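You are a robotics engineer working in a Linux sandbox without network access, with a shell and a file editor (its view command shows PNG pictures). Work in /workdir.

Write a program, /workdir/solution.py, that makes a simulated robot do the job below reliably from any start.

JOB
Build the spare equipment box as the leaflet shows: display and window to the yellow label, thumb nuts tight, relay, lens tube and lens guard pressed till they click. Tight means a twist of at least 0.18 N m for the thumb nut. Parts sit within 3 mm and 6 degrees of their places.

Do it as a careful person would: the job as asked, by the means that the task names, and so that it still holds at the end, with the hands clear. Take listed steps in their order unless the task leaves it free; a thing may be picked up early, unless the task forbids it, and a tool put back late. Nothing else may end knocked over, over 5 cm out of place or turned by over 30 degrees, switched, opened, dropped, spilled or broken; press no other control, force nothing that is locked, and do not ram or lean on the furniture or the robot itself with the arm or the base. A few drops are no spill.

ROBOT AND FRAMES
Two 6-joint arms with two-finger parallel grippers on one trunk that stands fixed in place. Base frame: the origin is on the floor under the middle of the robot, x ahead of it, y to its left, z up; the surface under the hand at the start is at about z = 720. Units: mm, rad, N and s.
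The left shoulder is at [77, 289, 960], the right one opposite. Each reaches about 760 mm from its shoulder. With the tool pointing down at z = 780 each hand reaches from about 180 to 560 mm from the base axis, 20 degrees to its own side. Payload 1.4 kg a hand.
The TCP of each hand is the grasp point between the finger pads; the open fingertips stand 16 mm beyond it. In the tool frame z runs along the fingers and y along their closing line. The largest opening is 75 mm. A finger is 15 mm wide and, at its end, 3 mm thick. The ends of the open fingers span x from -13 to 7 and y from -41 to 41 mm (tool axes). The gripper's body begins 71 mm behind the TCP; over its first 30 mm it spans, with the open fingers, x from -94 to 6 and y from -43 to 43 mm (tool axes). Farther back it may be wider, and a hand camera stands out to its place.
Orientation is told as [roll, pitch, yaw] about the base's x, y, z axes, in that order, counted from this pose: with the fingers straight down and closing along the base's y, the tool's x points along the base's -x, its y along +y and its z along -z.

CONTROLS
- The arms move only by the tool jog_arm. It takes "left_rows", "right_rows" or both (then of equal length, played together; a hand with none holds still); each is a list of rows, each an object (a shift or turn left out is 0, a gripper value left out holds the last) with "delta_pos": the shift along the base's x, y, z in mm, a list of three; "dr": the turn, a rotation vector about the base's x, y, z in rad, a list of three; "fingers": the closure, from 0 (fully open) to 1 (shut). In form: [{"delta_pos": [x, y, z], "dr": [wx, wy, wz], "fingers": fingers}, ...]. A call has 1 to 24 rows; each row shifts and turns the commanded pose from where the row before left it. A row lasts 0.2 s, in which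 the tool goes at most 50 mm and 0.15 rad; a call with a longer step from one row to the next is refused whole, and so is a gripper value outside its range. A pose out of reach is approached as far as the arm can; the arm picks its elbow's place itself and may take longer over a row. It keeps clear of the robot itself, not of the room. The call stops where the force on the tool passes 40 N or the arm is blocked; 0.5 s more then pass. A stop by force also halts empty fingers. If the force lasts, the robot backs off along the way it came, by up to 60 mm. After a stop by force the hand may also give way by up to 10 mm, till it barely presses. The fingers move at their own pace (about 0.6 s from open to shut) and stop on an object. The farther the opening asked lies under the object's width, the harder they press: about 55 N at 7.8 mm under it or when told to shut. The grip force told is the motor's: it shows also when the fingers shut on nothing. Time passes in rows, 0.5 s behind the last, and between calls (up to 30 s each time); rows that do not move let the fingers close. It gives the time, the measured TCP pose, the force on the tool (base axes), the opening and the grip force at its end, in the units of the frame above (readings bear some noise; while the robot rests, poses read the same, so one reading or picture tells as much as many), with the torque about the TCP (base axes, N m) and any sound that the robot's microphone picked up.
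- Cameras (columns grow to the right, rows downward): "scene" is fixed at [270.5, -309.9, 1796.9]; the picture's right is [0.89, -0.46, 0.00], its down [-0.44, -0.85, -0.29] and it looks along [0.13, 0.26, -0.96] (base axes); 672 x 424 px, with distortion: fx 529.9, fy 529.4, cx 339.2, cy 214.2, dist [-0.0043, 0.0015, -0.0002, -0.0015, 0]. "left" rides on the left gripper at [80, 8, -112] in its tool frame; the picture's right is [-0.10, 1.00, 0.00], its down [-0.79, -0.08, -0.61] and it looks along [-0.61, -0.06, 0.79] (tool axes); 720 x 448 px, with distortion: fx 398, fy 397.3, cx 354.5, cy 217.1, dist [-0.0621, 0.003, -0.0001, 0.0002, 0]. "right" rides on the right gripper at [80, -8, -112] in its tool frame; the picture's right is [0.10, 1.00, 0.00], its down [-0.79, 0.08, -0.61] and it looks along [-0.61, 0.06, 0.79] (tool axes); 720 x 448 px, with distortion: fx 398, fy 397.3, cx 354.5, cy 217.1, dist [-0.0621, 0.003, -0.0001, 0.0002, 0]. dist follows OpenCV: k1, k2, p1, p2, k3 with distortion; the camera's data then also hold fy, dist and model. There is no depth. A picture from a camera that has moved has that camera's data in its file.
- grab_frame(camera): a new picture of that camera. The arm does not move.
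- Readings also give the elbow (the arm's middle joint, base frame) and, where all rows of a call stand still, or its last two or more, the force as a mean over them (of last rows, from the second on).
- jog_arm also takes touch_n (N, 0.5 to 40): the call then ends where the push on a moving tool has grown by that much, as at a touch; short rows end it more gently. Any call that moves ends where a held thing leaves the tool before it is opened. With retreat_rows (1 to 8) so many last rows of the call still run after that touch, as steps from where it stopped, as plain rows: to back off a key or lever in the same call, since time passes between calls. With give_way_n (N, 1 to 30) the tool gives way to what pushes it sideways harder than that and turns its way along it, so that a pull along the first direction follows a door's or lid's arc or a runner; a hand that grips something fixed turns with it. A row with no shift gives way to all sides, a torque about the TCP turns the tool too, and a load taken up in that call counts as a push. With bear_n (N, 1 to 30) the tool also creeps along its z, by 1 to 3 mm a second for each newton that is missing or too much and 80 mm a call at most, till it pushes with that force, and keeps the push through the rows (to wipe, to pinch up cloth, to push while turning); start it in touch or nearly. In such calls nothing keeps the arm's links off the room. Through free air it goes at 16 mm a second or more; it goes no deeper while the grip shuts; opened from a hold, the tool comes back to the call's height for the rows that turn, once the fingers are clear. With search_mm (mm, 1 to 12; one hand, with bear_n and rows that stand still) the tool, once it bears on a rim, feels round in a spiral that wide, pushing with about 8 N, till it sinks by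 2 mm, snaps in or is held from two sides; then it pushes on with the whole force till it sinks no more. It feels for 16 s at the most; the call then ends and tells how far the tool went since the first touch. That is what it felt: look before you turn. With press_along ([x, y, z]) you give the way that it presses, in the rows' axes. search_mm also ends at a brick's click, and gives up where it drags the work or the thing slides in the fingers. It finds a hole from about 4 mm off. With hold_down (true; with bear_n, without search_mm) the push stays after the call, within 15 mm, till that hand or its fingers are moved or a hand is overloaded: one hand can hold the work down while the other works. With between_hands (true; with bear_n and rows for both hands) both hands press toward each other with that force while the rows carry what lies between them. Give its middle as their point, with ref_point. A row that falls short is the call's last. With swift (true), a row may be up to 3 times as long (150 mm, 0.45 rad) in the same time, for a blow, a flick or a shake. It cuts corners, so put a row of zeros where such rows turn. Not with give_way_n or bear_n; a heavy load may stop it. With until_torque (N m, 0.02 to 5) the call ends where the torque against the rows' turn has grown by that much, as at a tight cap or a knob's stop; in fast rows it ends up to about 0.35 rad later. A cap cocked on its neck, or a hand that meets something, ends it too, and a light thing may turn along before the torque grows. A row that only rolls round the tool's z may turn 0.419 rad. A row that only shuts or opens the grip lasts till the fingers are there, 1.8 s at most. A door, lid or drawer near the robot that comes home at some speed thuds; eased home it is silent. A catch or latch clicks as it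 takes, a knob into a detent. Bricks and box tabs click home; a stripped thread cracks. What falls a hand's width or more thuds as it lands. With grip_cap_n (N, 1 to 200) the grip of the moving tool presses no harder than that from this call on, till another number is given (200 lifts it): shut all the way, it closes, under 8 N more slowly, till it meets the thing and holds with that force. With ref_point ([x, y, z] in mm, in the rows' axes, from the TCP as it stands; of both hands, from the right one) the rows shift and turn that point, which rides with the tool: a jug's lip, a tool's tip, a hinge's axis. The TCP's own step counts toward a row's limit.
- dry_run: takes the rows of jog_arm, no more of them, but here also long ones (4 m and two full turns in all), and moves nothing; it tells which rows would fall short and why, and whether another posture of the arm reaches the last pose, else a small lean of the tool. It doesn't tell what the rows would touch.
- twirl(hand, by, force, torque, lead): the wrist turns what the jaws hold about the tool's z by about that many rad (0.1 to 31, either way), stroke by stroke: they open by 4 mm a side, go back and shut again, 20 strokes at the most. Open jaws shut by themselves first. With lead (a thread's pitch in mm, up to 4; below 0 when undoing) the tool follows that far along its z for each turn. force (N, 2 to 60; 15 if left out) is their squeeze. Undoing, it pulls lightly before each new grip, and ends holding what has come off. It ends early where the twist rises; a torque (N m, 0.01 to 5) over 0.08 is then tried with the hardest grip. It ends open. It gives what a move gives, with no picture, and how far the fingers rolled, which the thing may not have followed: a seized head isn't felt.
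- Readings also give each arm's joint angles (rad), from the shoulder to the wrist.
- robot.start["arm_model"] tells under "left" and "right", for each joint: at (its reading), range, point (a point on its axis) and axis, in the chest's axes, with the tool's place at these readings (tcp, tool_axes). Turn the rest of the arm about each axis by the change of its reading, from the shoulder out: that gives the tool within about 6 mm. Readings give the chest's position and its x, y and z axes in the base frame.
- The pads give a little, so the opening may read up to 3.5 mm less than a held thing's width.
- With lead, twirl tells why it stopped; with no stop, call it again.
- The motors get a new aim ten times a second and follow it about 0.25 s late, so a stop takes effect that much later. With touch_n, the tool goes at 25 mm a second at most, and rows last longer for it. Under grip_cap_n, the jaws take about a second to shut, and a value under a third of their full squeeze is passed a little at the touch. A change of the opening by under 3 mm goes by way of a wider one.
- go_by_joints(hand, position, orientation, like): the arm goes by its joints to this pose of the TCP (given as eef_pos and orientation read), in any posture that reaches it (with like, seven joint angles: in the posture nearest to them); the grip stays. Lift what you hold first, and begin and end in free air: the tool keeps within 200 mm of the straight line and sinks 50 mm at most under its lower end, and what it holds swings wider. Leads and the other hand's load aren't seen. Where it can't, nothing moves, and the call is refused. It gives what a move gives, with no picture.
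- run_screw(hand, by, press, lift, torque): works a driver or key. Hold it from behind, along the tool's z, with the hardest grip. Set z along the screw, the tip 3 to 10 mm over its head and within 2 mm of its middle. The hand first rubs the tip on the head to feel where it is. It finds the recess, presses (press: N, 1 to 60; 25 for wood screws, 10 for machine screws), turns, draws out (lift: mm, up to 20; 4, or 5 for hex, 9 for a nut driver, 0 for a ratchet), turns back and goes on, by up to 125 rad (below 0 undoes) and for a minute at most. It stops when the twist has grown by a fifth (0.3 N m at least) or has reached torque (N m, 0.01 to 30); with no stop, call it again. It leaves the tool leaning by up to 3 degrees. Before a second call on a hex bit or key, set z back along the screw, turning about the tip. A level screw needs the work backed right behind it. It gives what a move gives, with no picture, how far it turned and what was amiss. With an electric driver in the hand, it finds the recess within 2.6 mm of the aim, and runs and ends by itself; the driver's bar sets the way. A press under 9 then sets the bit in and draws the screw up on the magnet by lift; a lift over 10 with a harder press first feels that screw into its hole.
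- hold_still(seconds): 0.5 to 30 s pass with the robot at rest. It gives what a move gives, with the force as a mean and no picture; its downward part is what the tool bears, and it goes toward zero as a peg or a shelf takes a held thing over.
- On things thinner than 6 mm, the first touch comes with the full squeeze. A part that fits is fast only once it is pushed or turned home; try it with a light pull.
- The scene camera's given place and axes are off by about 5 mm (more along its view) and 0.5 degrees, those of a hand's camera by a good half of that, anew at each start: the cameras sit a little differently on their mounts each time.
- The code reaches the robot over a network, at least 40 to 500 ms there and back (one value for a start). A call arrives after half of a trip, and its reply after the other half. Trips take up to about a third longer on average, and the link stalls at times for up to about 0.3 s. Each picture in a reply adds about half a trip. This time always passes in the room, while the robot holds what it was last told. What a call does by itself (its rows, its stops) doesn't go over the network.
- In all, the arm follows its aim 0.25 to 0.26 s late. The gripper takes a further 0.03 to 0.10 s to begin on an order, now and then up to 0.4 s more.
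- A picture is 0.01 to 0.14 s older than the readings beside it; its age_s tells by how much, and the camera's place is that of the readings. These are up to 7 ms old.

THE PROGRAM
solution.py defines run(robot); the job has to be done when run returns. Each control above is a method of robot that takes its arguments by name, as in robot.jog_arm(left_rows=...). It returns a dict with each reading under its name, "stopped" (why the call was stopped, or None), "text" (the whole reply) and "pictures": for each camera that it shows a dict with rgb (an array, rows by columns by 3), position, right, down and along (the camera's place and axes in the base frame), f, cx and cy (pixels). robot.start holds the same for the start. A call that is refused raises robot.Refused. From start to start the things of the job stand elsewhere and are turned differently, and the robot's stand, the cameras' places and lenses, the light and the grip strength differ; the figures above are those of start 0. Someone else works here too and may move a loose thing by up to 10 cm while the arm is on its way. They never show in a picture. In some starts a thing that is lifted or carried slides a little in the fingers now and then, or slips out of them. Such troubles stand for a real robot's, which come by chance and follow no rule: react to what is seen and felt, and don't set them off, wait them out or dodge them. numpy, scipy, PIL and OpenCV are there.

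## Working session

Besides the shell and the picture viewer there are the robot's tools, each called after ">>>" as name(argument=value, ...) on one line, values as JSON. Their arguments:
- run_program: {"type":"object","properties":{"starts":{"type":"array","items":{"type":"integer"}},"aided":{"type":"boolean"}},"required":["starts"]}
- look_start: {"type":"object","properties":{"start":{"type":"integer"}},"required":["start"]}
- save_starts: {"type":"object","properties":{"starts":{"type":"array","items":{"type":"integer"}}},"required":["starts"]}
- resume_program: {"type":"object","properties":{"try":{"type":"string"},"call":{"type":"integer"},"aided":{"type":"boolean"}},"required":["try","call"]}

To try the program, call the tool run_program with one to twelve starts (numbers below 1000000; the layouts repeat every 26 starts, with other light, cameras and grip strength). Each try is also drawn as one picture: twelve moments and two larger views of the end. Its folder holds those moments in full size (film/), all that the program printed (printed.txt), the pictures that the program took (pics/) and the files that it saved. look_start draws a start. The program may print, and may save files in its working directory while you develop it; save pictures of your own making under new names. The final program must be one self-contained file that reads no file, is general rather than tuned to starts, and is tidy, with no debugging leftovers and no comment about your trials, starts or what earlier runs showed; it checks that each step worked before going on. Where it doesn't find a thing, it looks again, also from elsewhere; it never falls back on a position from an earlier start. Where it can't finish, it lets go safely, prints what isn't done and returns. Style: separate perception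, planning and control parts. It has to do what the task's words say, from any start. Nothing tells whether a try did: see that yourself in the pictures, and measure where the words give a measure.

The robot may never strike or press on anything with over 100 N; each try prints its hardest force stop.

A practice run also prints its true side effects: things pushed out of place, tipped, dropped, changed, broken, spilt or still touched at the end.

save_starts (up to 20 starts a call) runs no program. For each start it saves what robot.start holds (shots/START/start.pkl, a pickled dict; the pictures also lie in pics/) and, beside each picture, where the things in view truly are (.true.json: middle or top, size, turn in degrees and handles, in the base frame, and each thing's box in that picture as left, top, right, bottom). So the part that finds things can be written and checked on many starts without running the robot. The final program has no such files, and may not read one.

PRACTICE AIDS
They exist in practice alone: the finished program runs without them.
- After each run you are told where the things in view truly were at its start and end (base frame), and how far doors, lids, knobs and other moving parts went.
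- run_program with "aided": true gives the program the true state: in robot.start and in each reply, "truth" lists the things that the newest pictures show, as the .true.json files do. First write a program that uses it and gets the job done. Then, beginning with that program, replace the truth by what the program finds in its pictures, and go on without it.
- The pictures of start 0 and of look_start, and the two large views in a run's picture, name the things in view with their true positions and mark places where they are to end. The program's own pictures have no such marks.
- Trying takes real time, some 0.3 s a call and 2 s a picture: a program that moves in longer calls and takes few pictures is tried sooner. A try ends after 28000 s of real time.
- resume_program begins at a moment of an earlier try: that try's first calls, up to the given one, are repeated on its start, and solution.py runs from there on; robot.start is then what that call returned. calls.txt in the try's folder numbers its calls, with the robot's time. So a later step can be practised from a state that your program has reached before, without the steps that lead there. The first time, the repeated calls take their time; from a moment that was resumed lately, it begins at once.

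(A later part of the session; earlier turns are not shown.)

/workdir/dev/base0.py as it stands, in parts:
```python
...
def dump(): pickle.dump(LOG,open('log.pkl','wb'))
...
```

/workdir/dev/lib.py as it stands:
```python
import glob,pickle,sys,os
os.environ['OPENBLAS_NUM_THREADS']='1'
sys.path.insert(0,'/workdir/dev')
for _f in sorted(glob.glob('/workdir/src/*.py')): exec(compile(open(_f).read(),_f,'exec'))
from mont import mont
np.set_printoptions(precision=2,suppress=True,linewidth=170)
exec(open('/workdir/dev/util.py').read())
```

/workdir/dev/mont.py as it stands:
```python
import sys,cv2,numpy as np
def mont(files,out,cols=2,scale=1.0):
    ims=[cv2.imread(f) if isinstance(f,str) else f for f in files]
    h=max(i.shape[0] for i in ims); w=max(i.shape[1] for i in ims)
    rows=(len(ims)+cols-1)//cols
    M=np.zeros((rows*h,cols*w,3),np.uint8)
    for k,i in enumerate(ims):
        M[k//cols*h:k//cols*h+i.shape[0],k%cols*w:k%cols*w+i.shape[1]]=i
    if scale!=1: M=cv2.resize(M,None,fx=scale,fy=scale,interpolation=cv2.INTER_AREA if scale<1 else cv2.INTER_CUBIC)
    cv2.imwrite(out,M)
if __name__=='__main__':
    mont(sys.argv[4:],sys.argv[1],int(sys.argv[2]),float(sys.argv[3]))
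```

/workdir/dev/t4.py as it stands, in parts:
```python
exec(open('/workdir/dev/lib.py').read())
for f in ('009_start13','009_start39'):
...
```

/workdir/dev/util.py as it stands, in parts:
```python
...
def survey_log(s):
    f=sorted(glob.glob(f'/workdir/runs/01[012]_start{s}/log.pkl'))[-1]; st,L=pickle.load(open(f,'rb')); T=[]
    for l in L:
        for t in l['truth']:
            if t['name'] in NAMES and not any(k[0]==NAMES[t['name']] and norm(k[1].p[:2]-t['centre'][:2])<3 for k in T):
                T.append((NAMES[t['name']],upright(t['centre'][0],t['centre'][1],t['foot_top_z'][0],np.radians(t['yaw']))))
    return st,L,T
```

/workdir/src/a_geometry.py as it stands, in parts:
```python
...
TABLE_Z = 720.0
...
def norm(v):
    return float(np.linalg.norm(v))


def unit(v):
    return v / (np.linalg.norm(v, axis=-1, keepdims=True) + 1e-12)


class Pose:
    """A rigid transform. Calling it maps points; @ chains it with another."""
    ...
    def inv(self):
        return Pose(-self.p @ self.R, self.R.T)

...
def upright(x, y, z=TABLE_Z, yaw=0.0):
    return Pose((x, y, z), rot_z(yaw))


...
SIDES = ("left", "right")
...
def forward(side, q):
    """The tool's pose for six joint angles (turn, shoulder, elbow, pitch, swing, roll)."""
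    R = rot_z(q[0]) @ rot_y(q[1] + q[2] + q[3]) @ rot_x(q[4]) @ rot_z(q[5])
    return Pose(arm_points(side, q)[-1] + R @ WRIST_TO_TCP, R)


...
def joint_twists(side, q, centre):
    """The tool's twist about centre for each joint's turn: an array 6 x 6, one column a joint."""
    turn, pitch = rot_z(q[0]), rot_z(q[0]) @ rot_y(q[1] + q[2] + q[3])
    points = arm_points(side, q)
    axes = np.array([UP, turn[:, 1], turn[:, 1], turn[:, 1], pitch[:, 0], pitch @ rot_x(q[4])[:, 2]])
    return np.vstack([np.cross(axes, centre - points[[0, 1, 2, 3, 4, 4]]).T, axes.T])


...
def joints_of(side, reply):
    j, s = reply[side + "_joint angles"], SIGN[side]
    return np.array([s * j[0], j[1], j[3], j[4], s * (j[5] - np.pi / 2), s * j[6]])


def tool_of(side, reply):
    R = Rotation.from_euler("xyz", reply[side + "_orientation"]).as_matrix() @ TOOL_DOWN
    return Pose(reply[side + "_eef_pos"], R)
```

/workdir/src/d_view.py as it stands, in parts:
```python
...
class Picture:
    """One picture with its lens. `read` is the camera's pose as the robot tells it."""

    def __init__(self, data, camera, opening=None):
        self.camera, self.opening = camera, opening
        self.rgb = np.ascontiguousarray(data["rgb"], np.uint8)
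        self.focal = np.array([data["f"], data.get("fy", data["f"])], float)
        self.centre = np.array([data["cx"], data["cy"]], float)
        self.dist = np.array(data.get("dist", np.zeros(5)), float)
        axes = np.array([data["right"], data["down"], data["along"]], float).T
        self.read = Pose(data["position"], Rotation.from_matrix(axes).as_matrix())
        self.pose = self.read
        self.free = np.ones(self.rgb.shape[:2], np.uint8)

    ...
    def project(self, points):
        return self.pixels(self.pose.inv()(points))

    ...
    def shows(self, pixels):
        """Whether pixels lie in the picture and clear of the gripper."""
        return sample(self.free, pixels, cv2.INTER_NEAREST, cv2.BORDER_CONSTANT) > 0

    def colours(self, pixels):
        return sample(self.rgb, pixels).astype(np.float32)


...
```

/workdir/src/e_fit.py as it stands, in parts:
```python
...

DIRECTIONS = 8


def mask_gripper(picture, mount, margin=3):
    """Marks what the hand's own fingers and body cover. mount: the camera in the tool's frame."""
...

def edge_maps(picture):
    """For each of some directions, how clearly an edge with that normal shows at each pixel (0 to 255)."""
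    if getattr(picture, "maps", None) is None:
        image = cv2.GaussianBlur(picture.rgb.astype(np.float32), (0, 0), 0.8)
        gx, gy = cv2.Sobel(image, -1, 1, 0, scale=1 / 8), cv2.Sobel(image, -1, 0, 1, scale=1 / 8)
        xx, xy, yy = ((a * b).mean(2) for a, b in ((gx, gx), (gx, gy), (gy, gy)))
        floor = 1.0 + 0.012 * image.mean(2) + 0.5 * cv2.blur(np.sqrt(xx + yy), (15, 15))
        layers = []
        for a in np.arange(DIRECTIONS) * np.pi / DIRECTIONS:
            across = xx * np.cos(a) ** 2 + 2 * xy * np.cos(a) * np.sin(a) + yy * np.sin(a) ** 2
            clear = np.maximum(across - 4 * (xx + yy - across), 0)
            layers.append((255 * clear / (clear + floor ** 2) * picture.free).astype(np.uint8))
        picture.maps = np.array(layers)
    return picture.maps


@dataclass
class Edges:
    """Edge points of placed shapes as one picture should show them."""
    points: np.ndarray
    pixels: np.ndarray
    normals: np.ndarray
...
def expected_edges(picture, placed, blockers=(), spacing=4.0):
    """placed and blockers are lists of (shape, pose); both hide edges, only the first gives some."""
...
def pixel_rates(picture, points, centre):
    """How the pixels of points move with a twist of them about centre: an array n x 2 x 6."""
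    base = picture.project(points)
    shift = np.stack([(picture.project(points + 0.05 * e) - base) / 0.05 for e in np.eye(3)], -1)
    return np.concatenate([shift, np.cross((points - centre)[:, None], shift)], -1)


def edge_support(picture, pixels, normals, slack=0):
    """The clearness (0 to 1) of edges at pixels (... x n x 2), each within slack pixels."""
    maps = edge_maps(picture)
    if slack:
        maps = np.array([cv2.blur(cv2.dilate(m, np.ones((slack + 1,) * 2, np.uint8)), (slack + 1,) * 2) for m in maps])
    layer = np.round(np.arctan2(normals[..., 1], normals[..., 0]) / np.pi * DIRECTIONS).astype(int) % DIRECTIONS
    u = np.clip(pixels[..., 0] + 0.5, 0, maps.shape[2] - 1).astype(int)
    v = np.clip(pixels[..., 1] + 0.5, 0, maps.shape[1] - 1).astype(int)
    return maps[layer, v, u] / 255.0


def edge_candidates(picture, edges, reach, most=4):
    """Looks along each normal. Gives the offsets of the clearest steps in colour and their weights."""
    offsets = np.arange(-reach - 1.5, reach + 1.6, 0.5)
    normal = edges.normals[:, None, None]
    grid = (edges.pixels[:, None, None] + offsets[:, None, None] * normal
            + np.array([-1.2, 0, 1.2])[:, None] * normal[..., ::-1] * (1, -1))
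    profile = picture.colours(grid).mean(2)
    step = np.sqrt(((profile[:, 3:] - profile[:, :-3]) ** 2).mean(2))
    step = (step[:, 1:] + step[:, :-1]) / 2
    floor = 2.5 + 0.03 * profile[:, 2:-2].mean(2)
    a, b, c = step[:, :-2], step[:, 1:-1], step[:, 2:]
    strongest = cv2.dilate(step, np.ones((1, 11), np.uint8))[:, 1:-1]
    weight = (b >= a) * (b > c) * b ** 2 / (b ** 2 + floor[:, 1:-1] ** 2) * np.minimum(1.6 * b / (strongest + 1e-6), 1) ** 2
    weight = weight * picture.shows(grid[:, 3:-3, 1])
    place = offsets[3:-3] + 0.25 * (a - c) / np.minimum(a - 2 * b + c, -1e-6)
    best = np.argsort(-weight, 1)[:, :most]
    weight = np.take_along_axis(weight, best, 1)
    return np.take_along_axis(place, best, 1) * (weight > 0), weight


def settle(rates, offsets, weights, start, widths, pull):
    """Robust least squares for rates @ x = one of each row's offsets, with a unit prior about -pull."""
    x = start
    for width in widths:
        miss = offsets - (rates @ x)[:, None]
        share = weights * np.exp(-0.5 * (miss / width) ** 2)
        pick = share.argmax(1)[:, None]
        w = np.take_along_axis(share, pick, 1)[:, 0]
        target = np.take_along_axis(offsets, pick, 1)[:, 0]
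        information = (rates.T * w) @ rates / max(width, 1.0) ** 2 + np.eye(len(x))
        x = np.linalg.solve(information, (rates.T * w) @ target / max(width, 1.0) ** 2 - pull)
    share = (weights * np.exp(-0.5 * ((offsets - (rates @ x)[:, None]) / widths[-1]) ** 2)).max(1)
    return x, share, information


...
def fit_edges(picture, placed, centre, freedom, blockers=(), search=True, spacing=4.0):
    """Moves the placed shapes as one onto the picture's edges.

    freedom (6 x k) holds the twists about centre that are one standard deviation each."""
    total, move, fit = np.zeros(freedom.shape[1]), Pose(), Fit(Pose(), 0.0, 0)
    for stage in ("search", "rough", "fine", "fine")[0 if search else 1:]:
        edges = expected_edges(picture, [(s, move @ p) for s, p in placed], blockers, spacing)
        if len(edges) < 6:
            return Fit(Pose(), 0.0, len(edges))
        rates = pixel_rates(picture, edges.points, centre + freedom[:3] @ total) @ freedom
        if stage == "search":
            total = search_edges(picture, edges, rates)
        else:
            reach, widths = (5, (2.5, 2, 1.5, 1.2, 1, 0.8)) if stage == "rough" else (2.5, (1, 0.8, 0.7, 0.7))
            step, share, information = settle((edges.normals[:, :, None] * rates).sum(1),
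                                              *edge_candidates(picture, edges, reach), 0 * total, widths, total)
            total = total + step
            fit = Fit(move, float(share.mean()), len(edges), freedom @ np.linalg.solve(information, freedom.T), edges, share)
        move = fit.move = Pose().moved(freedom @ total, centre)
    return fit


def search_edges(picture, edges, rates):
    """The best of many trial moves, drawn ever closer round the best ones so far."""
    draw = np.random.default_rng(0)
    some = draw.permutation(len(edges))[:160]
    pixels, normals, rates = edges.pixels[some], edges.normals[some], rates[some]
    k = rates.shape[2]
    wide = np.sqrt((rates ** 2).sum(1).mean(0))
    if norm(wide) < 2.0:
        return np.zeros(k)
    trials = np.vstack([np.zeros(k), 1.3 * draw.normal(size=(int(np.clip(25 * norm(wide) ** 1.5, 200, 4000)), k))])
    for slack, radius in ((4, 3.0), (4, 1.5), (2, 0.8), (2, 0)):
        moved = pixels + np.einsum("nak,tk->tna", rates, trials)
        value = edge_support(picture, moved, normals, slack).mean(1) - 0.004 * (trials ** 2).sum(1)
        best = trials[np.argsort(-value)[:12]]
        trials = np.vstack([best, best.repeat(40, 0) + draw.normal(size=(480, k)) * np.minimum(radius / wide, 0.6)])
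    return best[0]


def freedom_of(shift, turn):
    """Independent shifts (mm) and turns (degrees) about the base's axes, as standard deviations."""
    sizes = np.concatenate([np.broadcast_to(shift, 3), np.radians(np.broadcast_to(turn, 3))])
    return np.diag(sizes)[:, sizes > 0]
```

View /workdir/view/m.png

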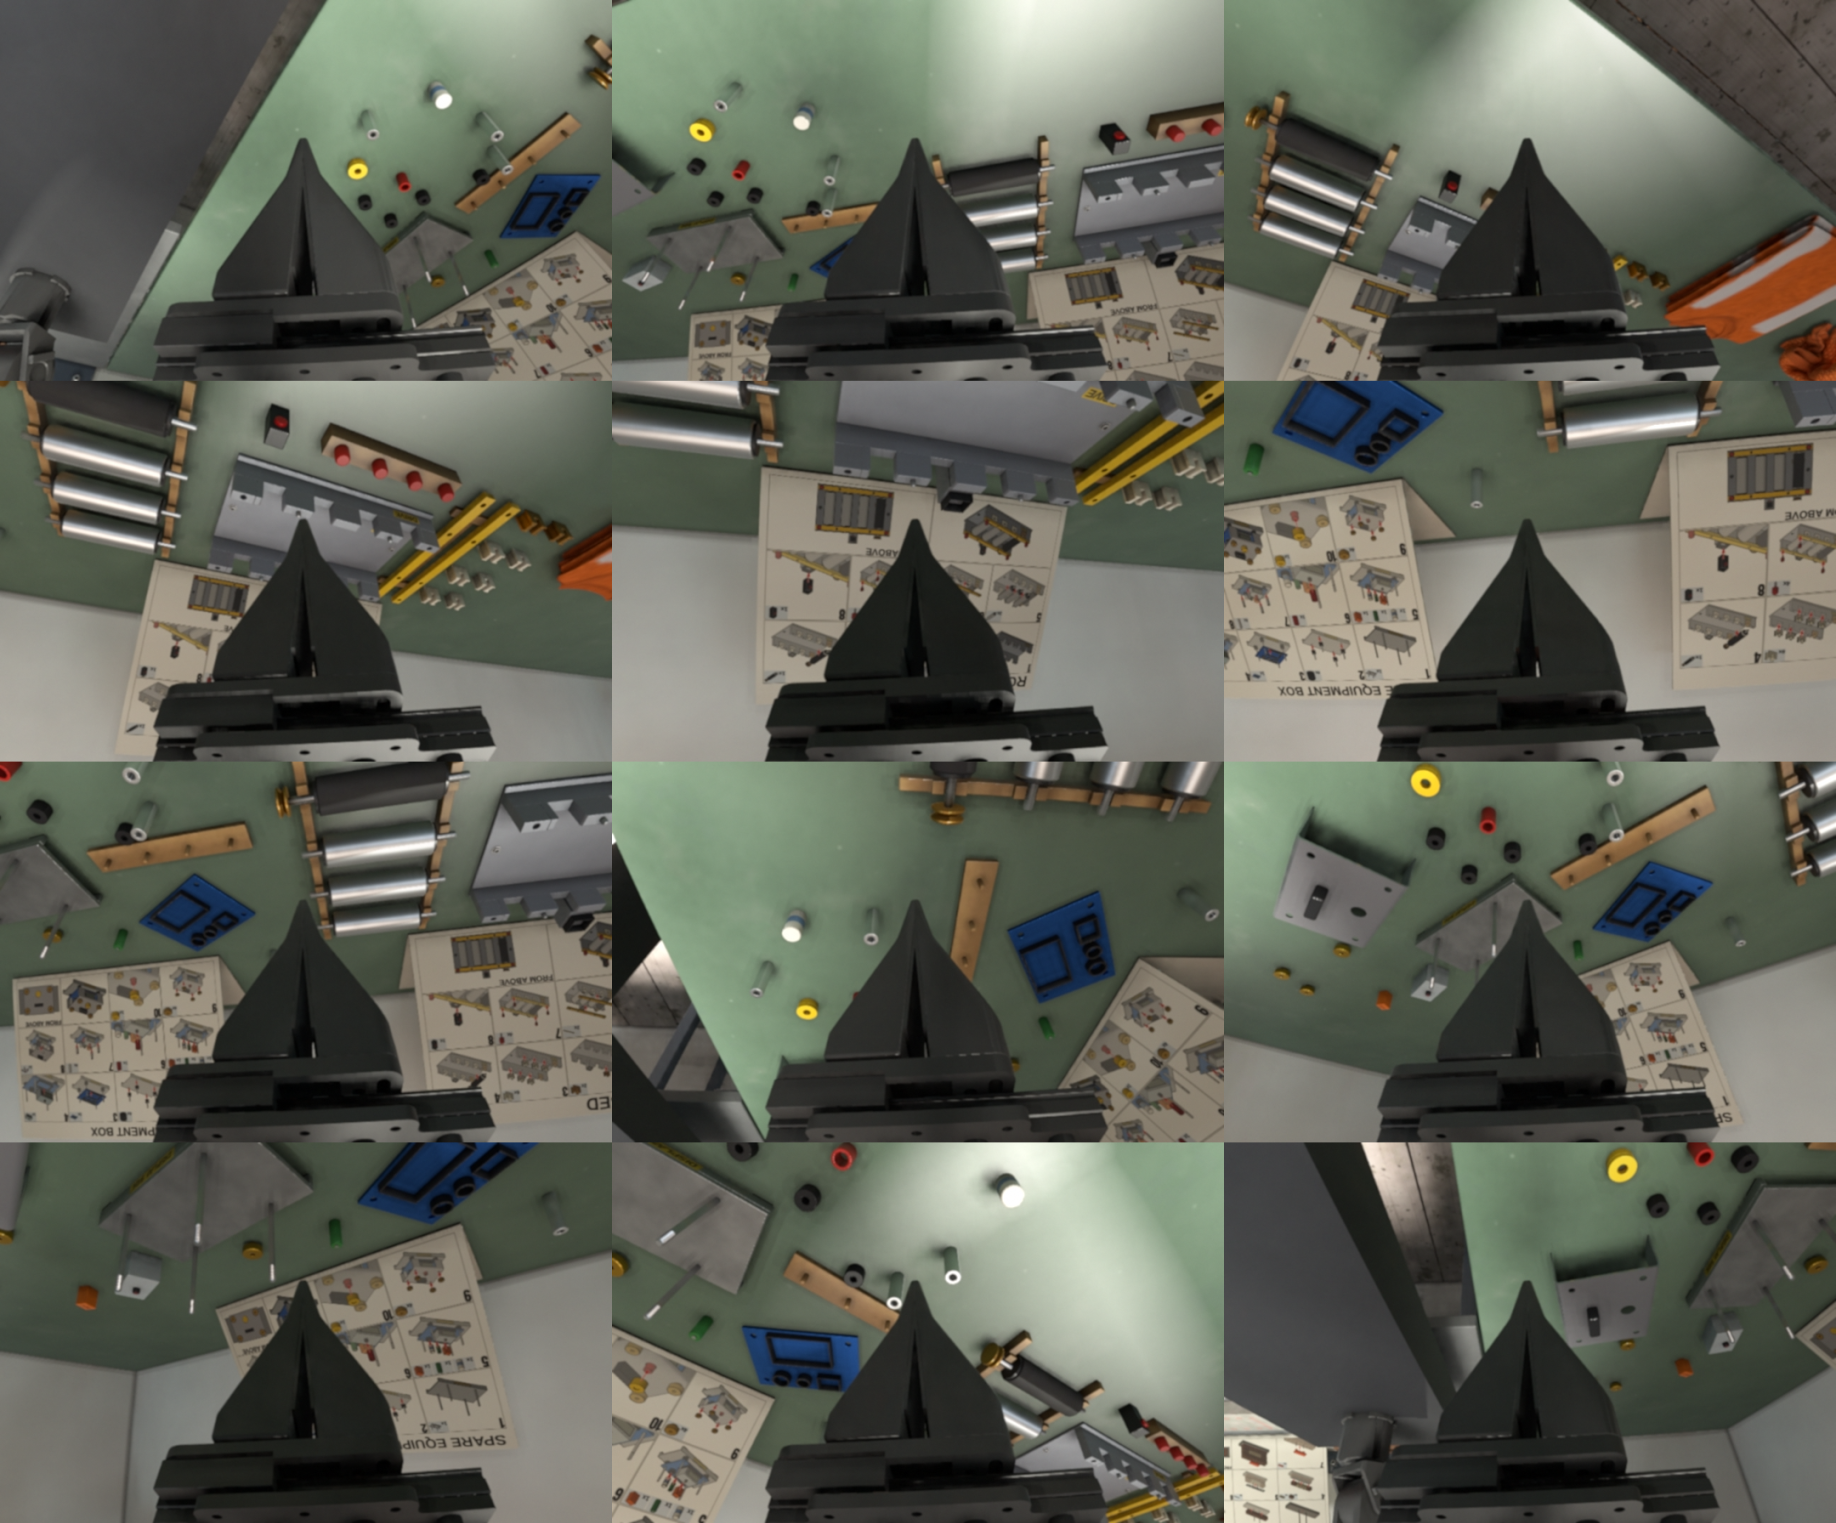

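```bash
cd /workdir && cat > src/f_belief.py <<'E'
# ======================================================================================
# Perception: what is believed about the hands and the parts
# ======================================================================================

COUNTS = {"bracket": 1, "damper": 4, "plate": 1, "gauge": 1, "relay": 1, "cell": 1, "drier": 1, "tube": 1,
          "sleeve": 4, "hood": 1, "nut": 4, "guard": 1}
OFFSET_SPREAD = np.radians([1.2, 1.2, 1.8, 2.0, 1.8, 3.5])
MOUNT_SPREAD = np.array([2.5, 2.5, 3.0, 0.005, 0.005, 0.005])
DRIFT_SPREAD = np.radians([0.2, 0.2, 0.3, 0.35, 0.3, 0.3])


@dataclass(eq=False)
class Thing:
    """One part. `where` is "lost", "table", "held" or "built"; `slot` points into the belief."""
    kind: str
    slot: slice
    z: float = TABLE_Z
    where: str = "lost"

    @property
    def shape(self):
        return SHAPES[self.kind]


class Belief:
    """A Kalman filter over each hand's errors and each part's place and turn.

    A hand has lasting joint offsets, a twist of its camera on the mount, and a drift of the joints
    that changes with the posture."""

    def __init__(self, told_mounts):
        self.told_mounts = told_mounts
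        self.hands = {side: slice(18 * n, 18 * n + 18) for n, side in enumerate(SIDES)}
        kinds = [kind for kind, count in COUNTS.items() for _ in range(count)]
        self.things = [Thing(kind, slice(36 + 3 * n, 39 + 3 * n)) for n, kind in enumerate(kinds)]
        spread = np.concatenate([OFFSET_SPREAD, MOUNT_SPREAD, DRIFT_SPREAD] * 2 + [np.ones(3 * len(kinds))])
        self.mean, self.cov = 0 * spread, np.diag(spread ** 2)
        self.last_joints = {side: np.zeros(6) for side in SIDES}

    def errors(self, side):
        """The hand's joint offsets, mount twist and drift, as rows that can be written to."""
        return self.mean[self.hands[side]].reshape(3, 6)

    def offsets(self, side):
        return self.errors(side)[0] + self.errors(side)[2]

    def mount(self, side):
        return self.told_mounts[side].moved(self.errors(side)[1], self.told_mounts[side].p)

    def true_tool(self, side, read, joints):
        return forward(side, joints + self.offsets(side)) @ forward(side, joints).inv() @ read

    def aim(self, picture):
        """Sets the picture's camera where it is believed to have been."""
        side = picture.camera
        picture.tool = self.true_tool(side, picture.read @ self.told_mounts[side].inv(), picture.joints)
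        picture.pose = picture.tool @ self.mount(side)

    def of_kind(self, kind):
        return [thing for thing in self.things if thing.kind == kind]

    def standing(self):
        return [thing for thing in self.things if thing.where in ("table", "built")]

    def pose(self, thing):
        x, y, yaw = self.mean[thing.slot]
        return upright(x, y, thing.z, yaw)

    def placed(self, things):
        return [(thing.shape, self.pose(thing)) for thing in things]

    def put(self, thing, pose, where="table", shift=2.0, turn=1.5):
        """Starts a part afresh at a pose that is known to `shift` mm and `turn` degrees."""
        thing.z, thing.where = pose.p[2], where
        self.mean[thing.slot] = *pose.p[:2], pose.yaw
        self.cov[thing.slot] = self.cov[:, thing.slot] = 0
        self.cov[thing.slot, thing.slot] = np.diag([shift, shift, np.radians(turn)]) ** 2

    def loosen(self, things, shift, turn):
        """Allows that these parts have moved as one."""
        centre, rates = self.pose(things[0]).p, np.zeros((len(self.mean), 3))
        for thing in things:
            x, y, _ = self.pose(thing).p - centre
            rates[thing.slot] = np.array([[1, 0, -y], [0, 1, x], [0, 0, 1]]) * (shift, shift, np.radians(turn))
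        self.cov += rates @ rates.T

    def note_joints(self, side, joints, shaken=False):
        """The drift fades as the posture changes; the first joint's play changes at the least move."""
        change = np.abs(joints - self.last_joints[side])
        self.last_joints[side] = joints
        keep = np.full(6, np.exp(-change.sum() / 1.5 - (0.3 if shaken else 0.01)))
        keep[0] = min(keep[0], max(1 - change[0] / 0.02, 0.6 * keep[0]))
        drift = np.arange(len(self.mean))[self.hands[side]][12:]
        self.mean[drift] *= keep
        self.cov[drift] *= keep[:, None]
        self.cov[:, drift] *= keep
        self.cov[drift, drift] += (1 - keep ** 2) * DRIFT_SPREAD ** 2

    def camera_rates(self, picture):
        """How the camera's twist about its lens depends on the state: an array 6 x n."""
        side = picture.camera
        joints = joint_twists(side, picture.joints + self.offsets(side), picture.pose.p)
        rates = np.zeros((6, len(self.mean)))
        rates[:, self.hands[side]] = np.hstack([joints, np.kron(np.eye(2), picture.tool.R), joints])
        return rates

    def edge_rates(self, picture, edges, things):
        """How the pixels of edges depend on the state: an array n x 2 x state."""
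        rates = -pixel_rates(picture, edges.points, picture.pose.p) @ self.camera_rates(picture)
        for number, thing in enumerate(things):
            own = edges.group // 1000 == number
            rates[own, :, thing.slot] = pixel_rates(picture, edges.points[own], self.pose(thing).p)[..., [0, 1, 5]]
        return rates

    def observe(self, picture, blockers=(), ignored=()):
        """Fits all standing parts to the picture's edges. Gives each seen part's (score, edge count)."""
        self.aim(picture)
        things = [t for t in self.standing() if t not in ignored and in_view(picture, t.shape, self.pose(t))]
        blockers = [*blockers, *self.placed([t for t in self.standing() if t not in things])]
        start, root = self.mean.copy(), np.linalg.cholesky(self.cov + 1e-12 * np.eye(len(self.cov)))
        size, scores, trusted = len(start), {}, np.ones(len(things))
        total = np.zeros(size + 3 * len(things))
        for stage in ("search", "rough", "fine", "fine") if things else ():
            edges = expected_edges(picture, self.placed(things), blockers)
            if len(edges) < 8:
                self.mean = start
                break
            rates, owner = self.edge_rates(picture, edges, things) @ root, edges.group // 1000
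            if stage == "search":
                total[:size] = search_edges(picture, edges, rates)
            else:
                across = np.hstack([(edges.normals[:, :, None] * rates).sum(1), model_slack(edges, len(things))])
                reach, widths = EDGE_STAGES[stage]
                offsets, weights = edge_candidates(picture, edges, reach)
                total[size:] = 0
                step, share, information = settle(across, offsets, weights * trusted[owner, None], 0 * total, widths, total)
                total += step
                share = agreement(across @ step, offsets, weights, widths[-1])
                scores = {t: (float(share[owner == n].mean()), int((owner == n).sum()))
                          for n, t in enumerate(things) if (owner == n).any()}
                trusted = np.array([np.clip((scores.get(t, (0,))[0] - 0.2) / 0.2, 0.001, 1) for t in things])
            self.mean = start + root @ total[:size]
            self.aim(picture)
        else:
            if things:
                self.cov = root @ np.linalg.inv(information)[:size, :size] @ root.T
        self.aim(picture)
        return scores


def model_slack(edges, count, pixels=0.3):
    """Lets each part's edges shift and swell a little in each picture, since no model is exact."""
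    slack = np.zeros((len(edges), count, 3))
    for number in range(count):
        own = edges.group // 1000 == number
        if own.any():
            outward = unit(edges.pixels[own] - edges.pixels[own].mean(0))
            slack[own, number] = pixels * np.column_stack([edges.normals[own], (edges.normals[own] * outward).sum(1)])
    return slack.reshape(len(edges), -1)


def in_view(picture, shape, pose):
    middle = picture.pose.inv()(pose(shape.middle))
    if middle[2] < 30:
        return False
    margin = shape.reach / middle[2] * picture.focal[0]
    pixel = picture.pixels(middle)
    return bool((pixel > -margin).all() and (pixel < np.array(picture.free.shape[::-1]) + margin).all())


E
python3 - <<'E'
s=open('/workdir/src/e_fit.py').read()
s=s.replace('''DIRECTIONS = 8
''','''DIRECTIONS = 8
EDGE_STAGES = {"rough": (5, (2.5, 2, 1.5, 1.2, 1, 0.8)), "fine": (2.5, (1, 0.8, 0.7, 0.7))}
''')
s=s.replace('''    share = (weights * np.exp(-0.5 * ((offsets - (rates @ x)[:, None]) / widths[-1]) ** 2)).max(1)
    return x, share, information
''','''    return x, agreement(rates @ x, offsets, weights, widths[-1]), information


def agreement(moved, offsets, weights, width):
    return (weights * np.exp(-0.5 * ((offsets - moved[:, None]) / width) ** 2)).max(1)
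''')
s=s.replace('''            reach, widths = (5, (2.5, 2, 1.5, 1.2, 1, 0.8)) if stage == "rough" else (2.5, (1, 0.8, 0.7, 0.7))
''','''            reach, widths = EDGE_STAGES[stage]
''')
old=s[s.index('def search_edges'):s.index('def freedom_of')]
s=s.replace(old,'''def search_edges(picture, edges, rates):
    """The best of many trial moves, drawn ever closer round the best ones so far."""
    draw = np.random.default_rng(0)
    some = draw.permutation(len(edges))[:160]
    pixels, normals, rates = edges.pixels[some], edges.normals[some], rates[some]
    _, wide, ways = np.linalg.svd(rates.reshape(2 * len(some), -1) / np.sqrt(len(some)), full_matrices=False)
    k = int(min((wide > 0.8).sum(), 6))
    if norm(wide[:k]) < 1.5:
        return np.zeros(rates.shape[2])
    wide, rates = wide[:k], (rates @ ways[:k].T).reshape(-1, k).T.astype(np.float32)
    trials = np.vstack([np.zeros(k), 1.3 * draw.normal(size=(int(np.clip(25 * norm(wide) ** 1.5, 150, 4000)), k))])
    for slack, radius in ((True, 3.0), (True, 1.5), (False, 0.8), (False, 0)):
        moved = pixels.astype(np.float32) + (trials.astype(np.float32) @ rates).reshape(len(trials), -1, 2)
        value = edge_support(picture, moved, normals, slack).mean(1) - 0.004 * (trials ** 2).sum(1)
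        best = trials[np.argsort(-value)[:8]]
        trials = np.vstack([best, best.repeat(30, 0) + draw.normal(size=(240, k)) * np.minimum(radius / wide, 0.6)])
    return best[0] @ ways[:k]


''')
old=s[s.index('def edge_maps'):s.index('@dataclass\nclass Edges')]
s=s.replace(old,'''def edge_maps(picture):
    """For each of some directions, how clearly an edge with that normal shows at each pixel (0 to 255).

    The first set of maps is sharp, the second is spread by some pixels."""
    if picture.maps is None:
        image = cv2.GaussianBlur(picture.rgb.astype(np.float32), (0, 0), 0.8)
        gx, gy = cv2.Sobel(image, -1, 1, 0, scale=1 / 8), cv2.Sobel(image, -1, 0, 1, scale=1 / 8)
        third = np.full((1, 3), 1 / 3)
        xx, xy, yy = (cv2.transform(a * b, third) for a, b in ((gx, gx), (gx, gy), (gy, gy)))
        floor = (1.0 + 0.012 * cv2.transform(image, third) + 0.5 * cv2.blur(np.sqrt(xx + yy), (15, 15))) ** 2
        layers = []
        for a in np.arange(DIRECTIONS, dtype=np.float32) * np.float32(np.pi / DIRECTIONS):
            across = xx * np.cos(a) ** 2 + xy * np.sin(2 * a) + yy * np.sin(a) ** 2
            clear = np.maximum(5 * across - 4 * (xx + yy), 0)
            layers.append((255 * clear / (clear + floor)).astype(np.uint8) * picture.free)
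        picture.maps = [np.array([cv2.blur(cv2.dilate(m, np.ones((n, n), np.uint8)), (wide, wide)) for m in layers])
                        for n, wide in ((1, 3), (5, 5))]
    return picture.maps


''')
old=s[s.index('def edge_support'):s.index('def edge_candidates')]
s=s.replace(old,'''def edge_support(picture, pixels, normals, slack):
    """The clearness (0 to 1) of edges at pixels (... x n x 2); with slack, within some pixels of them."""
    maps = edge_maps(picture)[int(slack)]
    layer = np.round(np.arctan2(normals[..., 1], normals[..., 0]) / np.pi * DIRECTIONS).astype(int) % DIRECTIONS
    u = np.clip(pixels[..., 0] + 0.5, 0, maps.shape[2] - 1).astype(np.int32)
    v = np.clip(pixels[..., 1] + 0.5, 0, maps.shape[1] - 1).astype(np.int32)
    return maps.ravel()[(layer * maps.shape[1] + v) * maps.shape[2] + u] / np.float32(255)


''')
open('/workdir/src/e_fit.py','w').write(s)
s=open('/workdir/src/d_view.py').read()
s=s.replace('''    def __init__(self, data, camera, opening=None):
        self.camera, self.opening = camera, opening
''','''    def __init__(self, data, camera, opening=None, joints=None):
        self.camera, self.opening, self.joints = camera, opening, joints
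''').replace('''        self.pose = self.read
''','''        self.pose, self.tool, self.maps = self.read, None, None
''')
open('/workdir/src/d_view.py','w').write(s)
E
cat >> dev/util.py <<'E'
def survey_pics(s):
    st,L,T=survey_log(s)
    told={sd:tool_of(sd,st).inv()@Picture(st['pictures'][sd],sd).read for sd in SIDES}
    Ps=[]
    for l in L[1:]:
        P=Picture(l['pic'],l['cam'],l['opening'],joints_of(l['cam'],l['o'])); mask_gripper(P,told[l['cam']]); Ps.append(P)
    return st,told,Ps,T,Picture(L[0]['pic'],'scene')
E
cat > dev/t5.py <<'E'
exec(open('/workdir/dev/lib.py').read())
import time
out={}
for s in map(int,sys.argv[1:]):
    st,told,Ps,T,_=survey_pics(s); B=Belief(told); t0=time.time()
    for n,p in T: B.put([t for t in B.of_kind(n) if t.where=='lost'][0],p,shift=0.4,turn=0.4)
    cov0=B.cov.copy(); order=[8,6,10,7,11,0,9,1,3,5,4,2]; order=order+[k+12 for k in order]
    for rep in range(2):
        B.cov=cov0.copy(); sc=[]
        if rep: B.cov[:36,:36]*=0.3**2
        for k in order:
            P=Ps[k]; B.note_joints(P.camera,P.joints); r=B.observe(P); n=sum(v[1] for v in r.values())
            sc.append(sum(v[0]*v[1] for v in r.values())/max(n,1))
    print(s,round(time.time()-t0),' '.join(f'{v*100:.0f}' for v in sc),[np.degrees(B.errors(sd)[0]).round(1) for sd in SIDES],[B.errors(sd)[1,:3].round(1) for sd in SIDES],flush=True)
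    pickle.dump(([(P.pose.p,P.pose.R) for P in Ps],B.mean),open(f'dev/cache/true{s}.pkl','wb'))
E
mkdir -p dev/cache; (python3 dev/t5.py $(seq 26 38) > /tmp/a.txt & python3 dev/t5.py $(seq 39 51) > /tmp/b.txt; wait); cat /tmp/a.txt /tmp/b.txt
```

```text
26 10 71 66 72 73 67 70 65 62 81 72 0 76 80 73 74 73 82 74 75 74 71 68 54 72 [array([ 1.5, -0.1,  0.5,  0.2,  2.8, -1.6]), array([ 0.5,  0.9, -1.2,  1.6,  1.4, -4.2])] [array([ 1. ,  4.7, -4.4]), array([-2.4,  0.1,  2.7])]
27 9 73 72 82 77 70 75 65 72 84 73 85 78 84 81 78 76 86 81 82 84 70 66 0 74 [array([ 0.7, -0.5,  0.7, -0.5,  1.3,  1.4]), array([-0.3, -0.7,  1.1, -0.9, -0.6,  2.8])] [array([ 2.6, -0.5, -1.8]), array([0.1, 1.5, 3.9])]
28 9 77 73 80 77 72 71 68 78 80 63 0 63 77 73 71 72 74 67 75 73 59 62 30 45 [array([-2.2, -2.5,  3. , -4.7, -4.1,  0.5]), array([-0.5,  4.5, -4.5,  5.6,  1.1,  0.5])] [array([ 0.5, -1.2,  0.2]), array([-1.5, -2.6,  0.3])]
29 8 72 66 77 71 62 73 62 69 71 66 89 75 83 84 81 79 89 79 84 86 71 76 80 72 [array([ 0.4, -0.6,  0.8, -0.2,  0.9, -2.9]), array([ 0.3,  1.4, -1.8,  2.3,  1.7, -0.6])] [array([ 1.1, -1.1,  5. ]), array([-0.4, -0. ,  3.9])]
30 7 71 76 79 79 60 81 62 68 90 82 0 92 81 79 77 79 85 84 83 80 74 81 55 79 [array([ 1.5,  0.6, -0.5,  1.6,  2.2, -2.7]), array([ 0.7, -0.2,  0.1, -0.3,  0.9, -5.2])] [array([-3.2,  0.9,  3.5]), array([0.8, 3.1, 4.8])]
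31 7 76 72 78 77 71 78 66 69 0 79 0 89 83 77 77 83 87 80 78 81 67 72 65 70 [array([-0. ,  0.9, -0.9,  0.9, -0.5, -0.9]), array([-0.5,  1.9, -1.9,  2.6, -0.2, -0.8])] [array([-0.8,  1.9, -2.3]), array([-1.7,  1.3,  3.3])]
32 7 75 75 80 79 66 80 64 70 94 82 0 82 81 78 78 85 85 81 83 81 71 72 53 70 [array([-0.2, -0.1,  0.1, -0.2, -0.4, -0.1]), array([ 0.2,  0.7, -1. ,  1.3,  1.5,  1. ])] [array([ 3.1, -3.5,  1.3]), array([ 0.5, -3. , -1.6])]
33 8 82 79 86 83 73 82 76 74 80 81 83 84 84 79 83 78 89 80 84 87 72 74 66 73 [array([-0.1, -0.3,  0.5,  0. , -0.5, -2.3]), array([-0.8,  1.3, -1.4,  2.3, -0.2,  3.5])] [array([ 0.7,  0.7, -2.4]), array([-2.9,  0. ,  2.5])]
34 8 76 69 81 81 69 76 70 70 76 84 0 71 84 81 83 80 85 83 84 86 68 65 71 73 [array([ 1.5,  2.6, -2.3,  3.5,  2.1,  0.7]), array([-0.6, -1.9,  2.6, -2.6, -2. ,  0.5])] [array([-0.5, -3.5,  2.1]), array([ 0.2,  1.3, -0.6])]
35 8 67 67 74 65 56 67 59 62 0 63 0 0 84 83 78 78 89 79 82 82 82 81 70 71 [array([-0.7, -2.2,  2.9, -3.6, -0.8, -2.2]), array([-0. ,  1.9, -2.5,  3.2,  1.1, -0.6])] [array([ 2.3, -1. , -2.7]), array([-1.1, -0.1,  4.2])]
36 9 73 75 79 79 69 78 63 70 79 78 71 77 77 76 79 71 81 79 78 77 71 84 0 56 [array([ 1.4,  0.9, -0.8,  0.8,  2.5, -1.3]), array([-0.7, -0.4,  0.7, -0.7, -1.6,  0.5])] [array([-0.5,  1.5,  0.3]), array([-2. ,  1.3, -0.2])]
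37 9 69 67 78 77 61 70 59 67 75 75 61 70 81 78 77 79 79 76 78 78 71 70 73 70 [array([ 0.1,  1.5, -1.6,  1.9, -0.2,  2.1]), array([-1.5,  2.5, -2.6,  3.8, -1.7,  1. ])] [array([ 2.2,  0.4, -0.7]), array([-2.3,  2. ,  1.1])]
38 9 74 71 78 73 65 70 61 70 78 71 73 68 81 79 75 80 89 80 80 80 74 81 0 70 [array([-1.2, -0.8,  1.1, -2.3, -2.1,  1.1]), array([-0.2, -0.7,  1. , -1.4, -0.8,  0.9])] [array([-0.9, -2.2,  0.6]), array([ 1.1,  1.9, -0. ])]
39 10 69 64 74 71 63 69 56 65 76 68 0 68 84 83 80 81 91 84 83 87 60 76 67 75 [array([ 0.8,  1.7, -1.5,  2.7,  0.9,  2.7]), array([ 0.2, -1.2,  1.4, -1.5,  0. , -2. ])] [array([ 0.8,  3.5, -1.6]), array([0.3, 2.5, 3. ])]
40 9 75 74 79 78 45 52 62 73 79 68 0 75 81 80 78 79 87 81 81 83 71 69 0 70 [array([-1.5, -5.7,  6.1, -6.8, -1. , -2.2]), array([ 0.5,  0.8, -1.2,  1.4,  2.1,  1.7])] [array([5.2, 0.9, 3.6]), array([-1.6, -1. , -0. ])]
41 7 70 73 78 76 63 76 65 67 0 77 0 0 82 77 80 78 86 82 82 82 71 72 58 75 [array([ 0. ,  1.1, -1.3,  1.4, -0. ,  1.7]), array([ 0.4,  1.7, -2.4,  3.1,  1.7, -0.9])] [array([-0.6,  2.7,  0.1]), array([0.4, 0.8, 2.9])]
42 7 78 74 81 81 71 79 66 76 80 77 0 83 82 79 77 84 87 78 85 80 57 83 0 67 [array([ 0.4,  1.1, -1.1,  1.5,  1. ,  2.4]), array([-0. , -1.8,  2.6, -2.9, -0.6,  2.8])] [array([-0.6, -2.9,  1.2]), array([-1.9, -2.3, -2.4])]
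43 8 82 79 83 83 80 82 80 79 96 88 0 85 83 81 80 82 88 83 83 80 78 79 66 78 [array([ 0.2, -0.1,  0.1, -0.8,  0.8,  2.4]), array([ 0.3, -1.6,  2.1, -2.5,  0.2,  0.4])] [array([ 3.8, -0.3, -1.3]), array([-3.4,  0.8,  2.4])]
44 9 73 72 79 74 64 73 61 71 73 69 53 60 87 79 79 84 89 86 84 84 67 84 73 70 [array([ 0.8,  3. , -2.8,  4.2,  0.5, -0. ]), array([ 0.7,  0.4, -0.6,  0.9,  2.4,  0.8])] [array([ 0.8, -1.2, -2.8]), array([-0.2,  0.2,  1.6])]
45 8 76 77 82 83 68 82 70 69 92 81 0 87 77 71 69 75 84 72 80 71 64 72 59 65 [array([0.7, 0.2, 0. , 0.6, 1.5, 0.2]), array([-0.4,  1.4, -1.7,  1.9, -0.8, -4.5])] [array([ 2. ,  0.6, -1.3]), array([-6.3,  2.4,  0.6])]
46 7 74 77 81 74 68 80 65 69 0 76 0 87 82 75 70 84 82 77 80 79 71 65 52 71 [array([ 0.9,  1.2, -0.9,  1.6,  1.4,  2.2]), array([ 0.7,  1. , -1.2,  1.7,  2.4,  1. ])] [array([-0.6, -1. ,  1.2]), array([ 2.4,  1.2, -0.7])]
47 8 73 75 80 79 65 79 67 69 90 80 0 90 80 79 77 83 88 83 81 79 74 77 66 81 [array([ 0.3, -0.5,  0.8, -0.6,  0.7,  1.3]), array([-0. ,  0.6, -0.9,  1.3,  0.4, -1.8])] [array([-3.8, -2.2,  3.2]), array([1.1, 3.4, 0.7])]
48 11 77 71 82 74 71 78 68 74 79 77 0 81 83 74 77 74 83 82 80 77 68 65 58 68 [array([-0. ,  1.2, -1.2,  2.1, -0.3,  4. ]), array([-0.9,  1.1, -1.3,  2.3, -0.9, -0.8])] [array([-2.1, -2.2,  0.9]), array([-2.8,  0.5,  3.2])]
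49 8 77 73 78 76 67 76 66 75 79 72 81 84 78 79 75 80 83 82 80 83 67 77 53 78 [array([-1.1, -0.7,  0.8, -1.1, -2.1,  0.5]), array([-0.5,  0. ,  0.1,  0.2, -0.4,  1.7])] [array([ 2.5, -1.8,  1.8]), array([-0.9,  0.1,  3.5])]
50 8 80 79 86 79 71 81 71 77 83 84 83 83 85 77 81 81 86 82 85 82 64 58 53 65 [array([-0.7,  1.4, -2.2,  2.1, -2.2,  2.6]), array([ 0.2, -0.9,  1. , -1.4,  0.3,  2.9])] [array([-1.1,  0.9,  5.4]), array([-1.7, -0.1,  1.7])]
51 9 80 78 85 84 71 81 61 76 80 82 87 81 83 82 78 77 86 83 83 84 68 60 0 75 [array([-0.1, -1.6,  2. , -2.3,  0. ,  1.4]), array([-0.3,  0.4, -0.3,  0.7, -0.1,  0. ])] [array([ 6.5, -0.3, -4.9]), array([-2.7, -0.5,  5.2])]
```

```bash
cd /workdir && cat >> dev/util.py <<'E'
def true_pics(s):
    st,told,Ps,T,S=survey_pics(s); poses,mean=pickle.load(open(f'/workdir/dev/cache/true{s}.pkl','rb'))
    for P,(p,R) in zip(Ps,poses): P.pose=Pose(p,R)
    return st,told,Ps,T,S
def crop(P,X,r,out=64):
    u=P.project(X); h=r*P.focal[0]/P.pose.inv()(X)[2]
    g=np.stack(np.meshgrid(np.linspace(-h,h,out),np.linspace(-h,h,out)),-1)+u
    return P.colours(g).astype(np.uint8)[...,::-1].copy()
E
python3 - <<'E'
exec(open('/workdir/dev/lib.py').read())
import collections
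G=collections.defaultdict(list); rng=np.random.default_rng(0)
for s in range(26,52):
    st,told,Ps,T,S=true_pics(s)
    for n,p in T:
        if n in('plate','hood','bracket'): continue
        X=p(SHAPES[n].middle)
        for P in Ps:
            d=P.pose.inv()(X)
            if 30<d[2] and norm(d)<520 and P.shows(P.project(X+rng.normal(size=(20,3))*9)).all(): G[n].append(crop(P,X,SHAPES[n].reach*1.25))
ims=[]
for n in G:
    print(n,len(G[n])); k=56 if n in('sleeve','nut') else 28
    ims+=[G[n][i] for i in rng.choice(len(G[n]),k,replace=len(G[n])<k)]
mont(ims,'view/m.png',28,1)
E
```

```text
damper 588
sleeve 625
gauge 111
cell 141
drier 146
nut 336
tube 24
relay 26
guard 12
```

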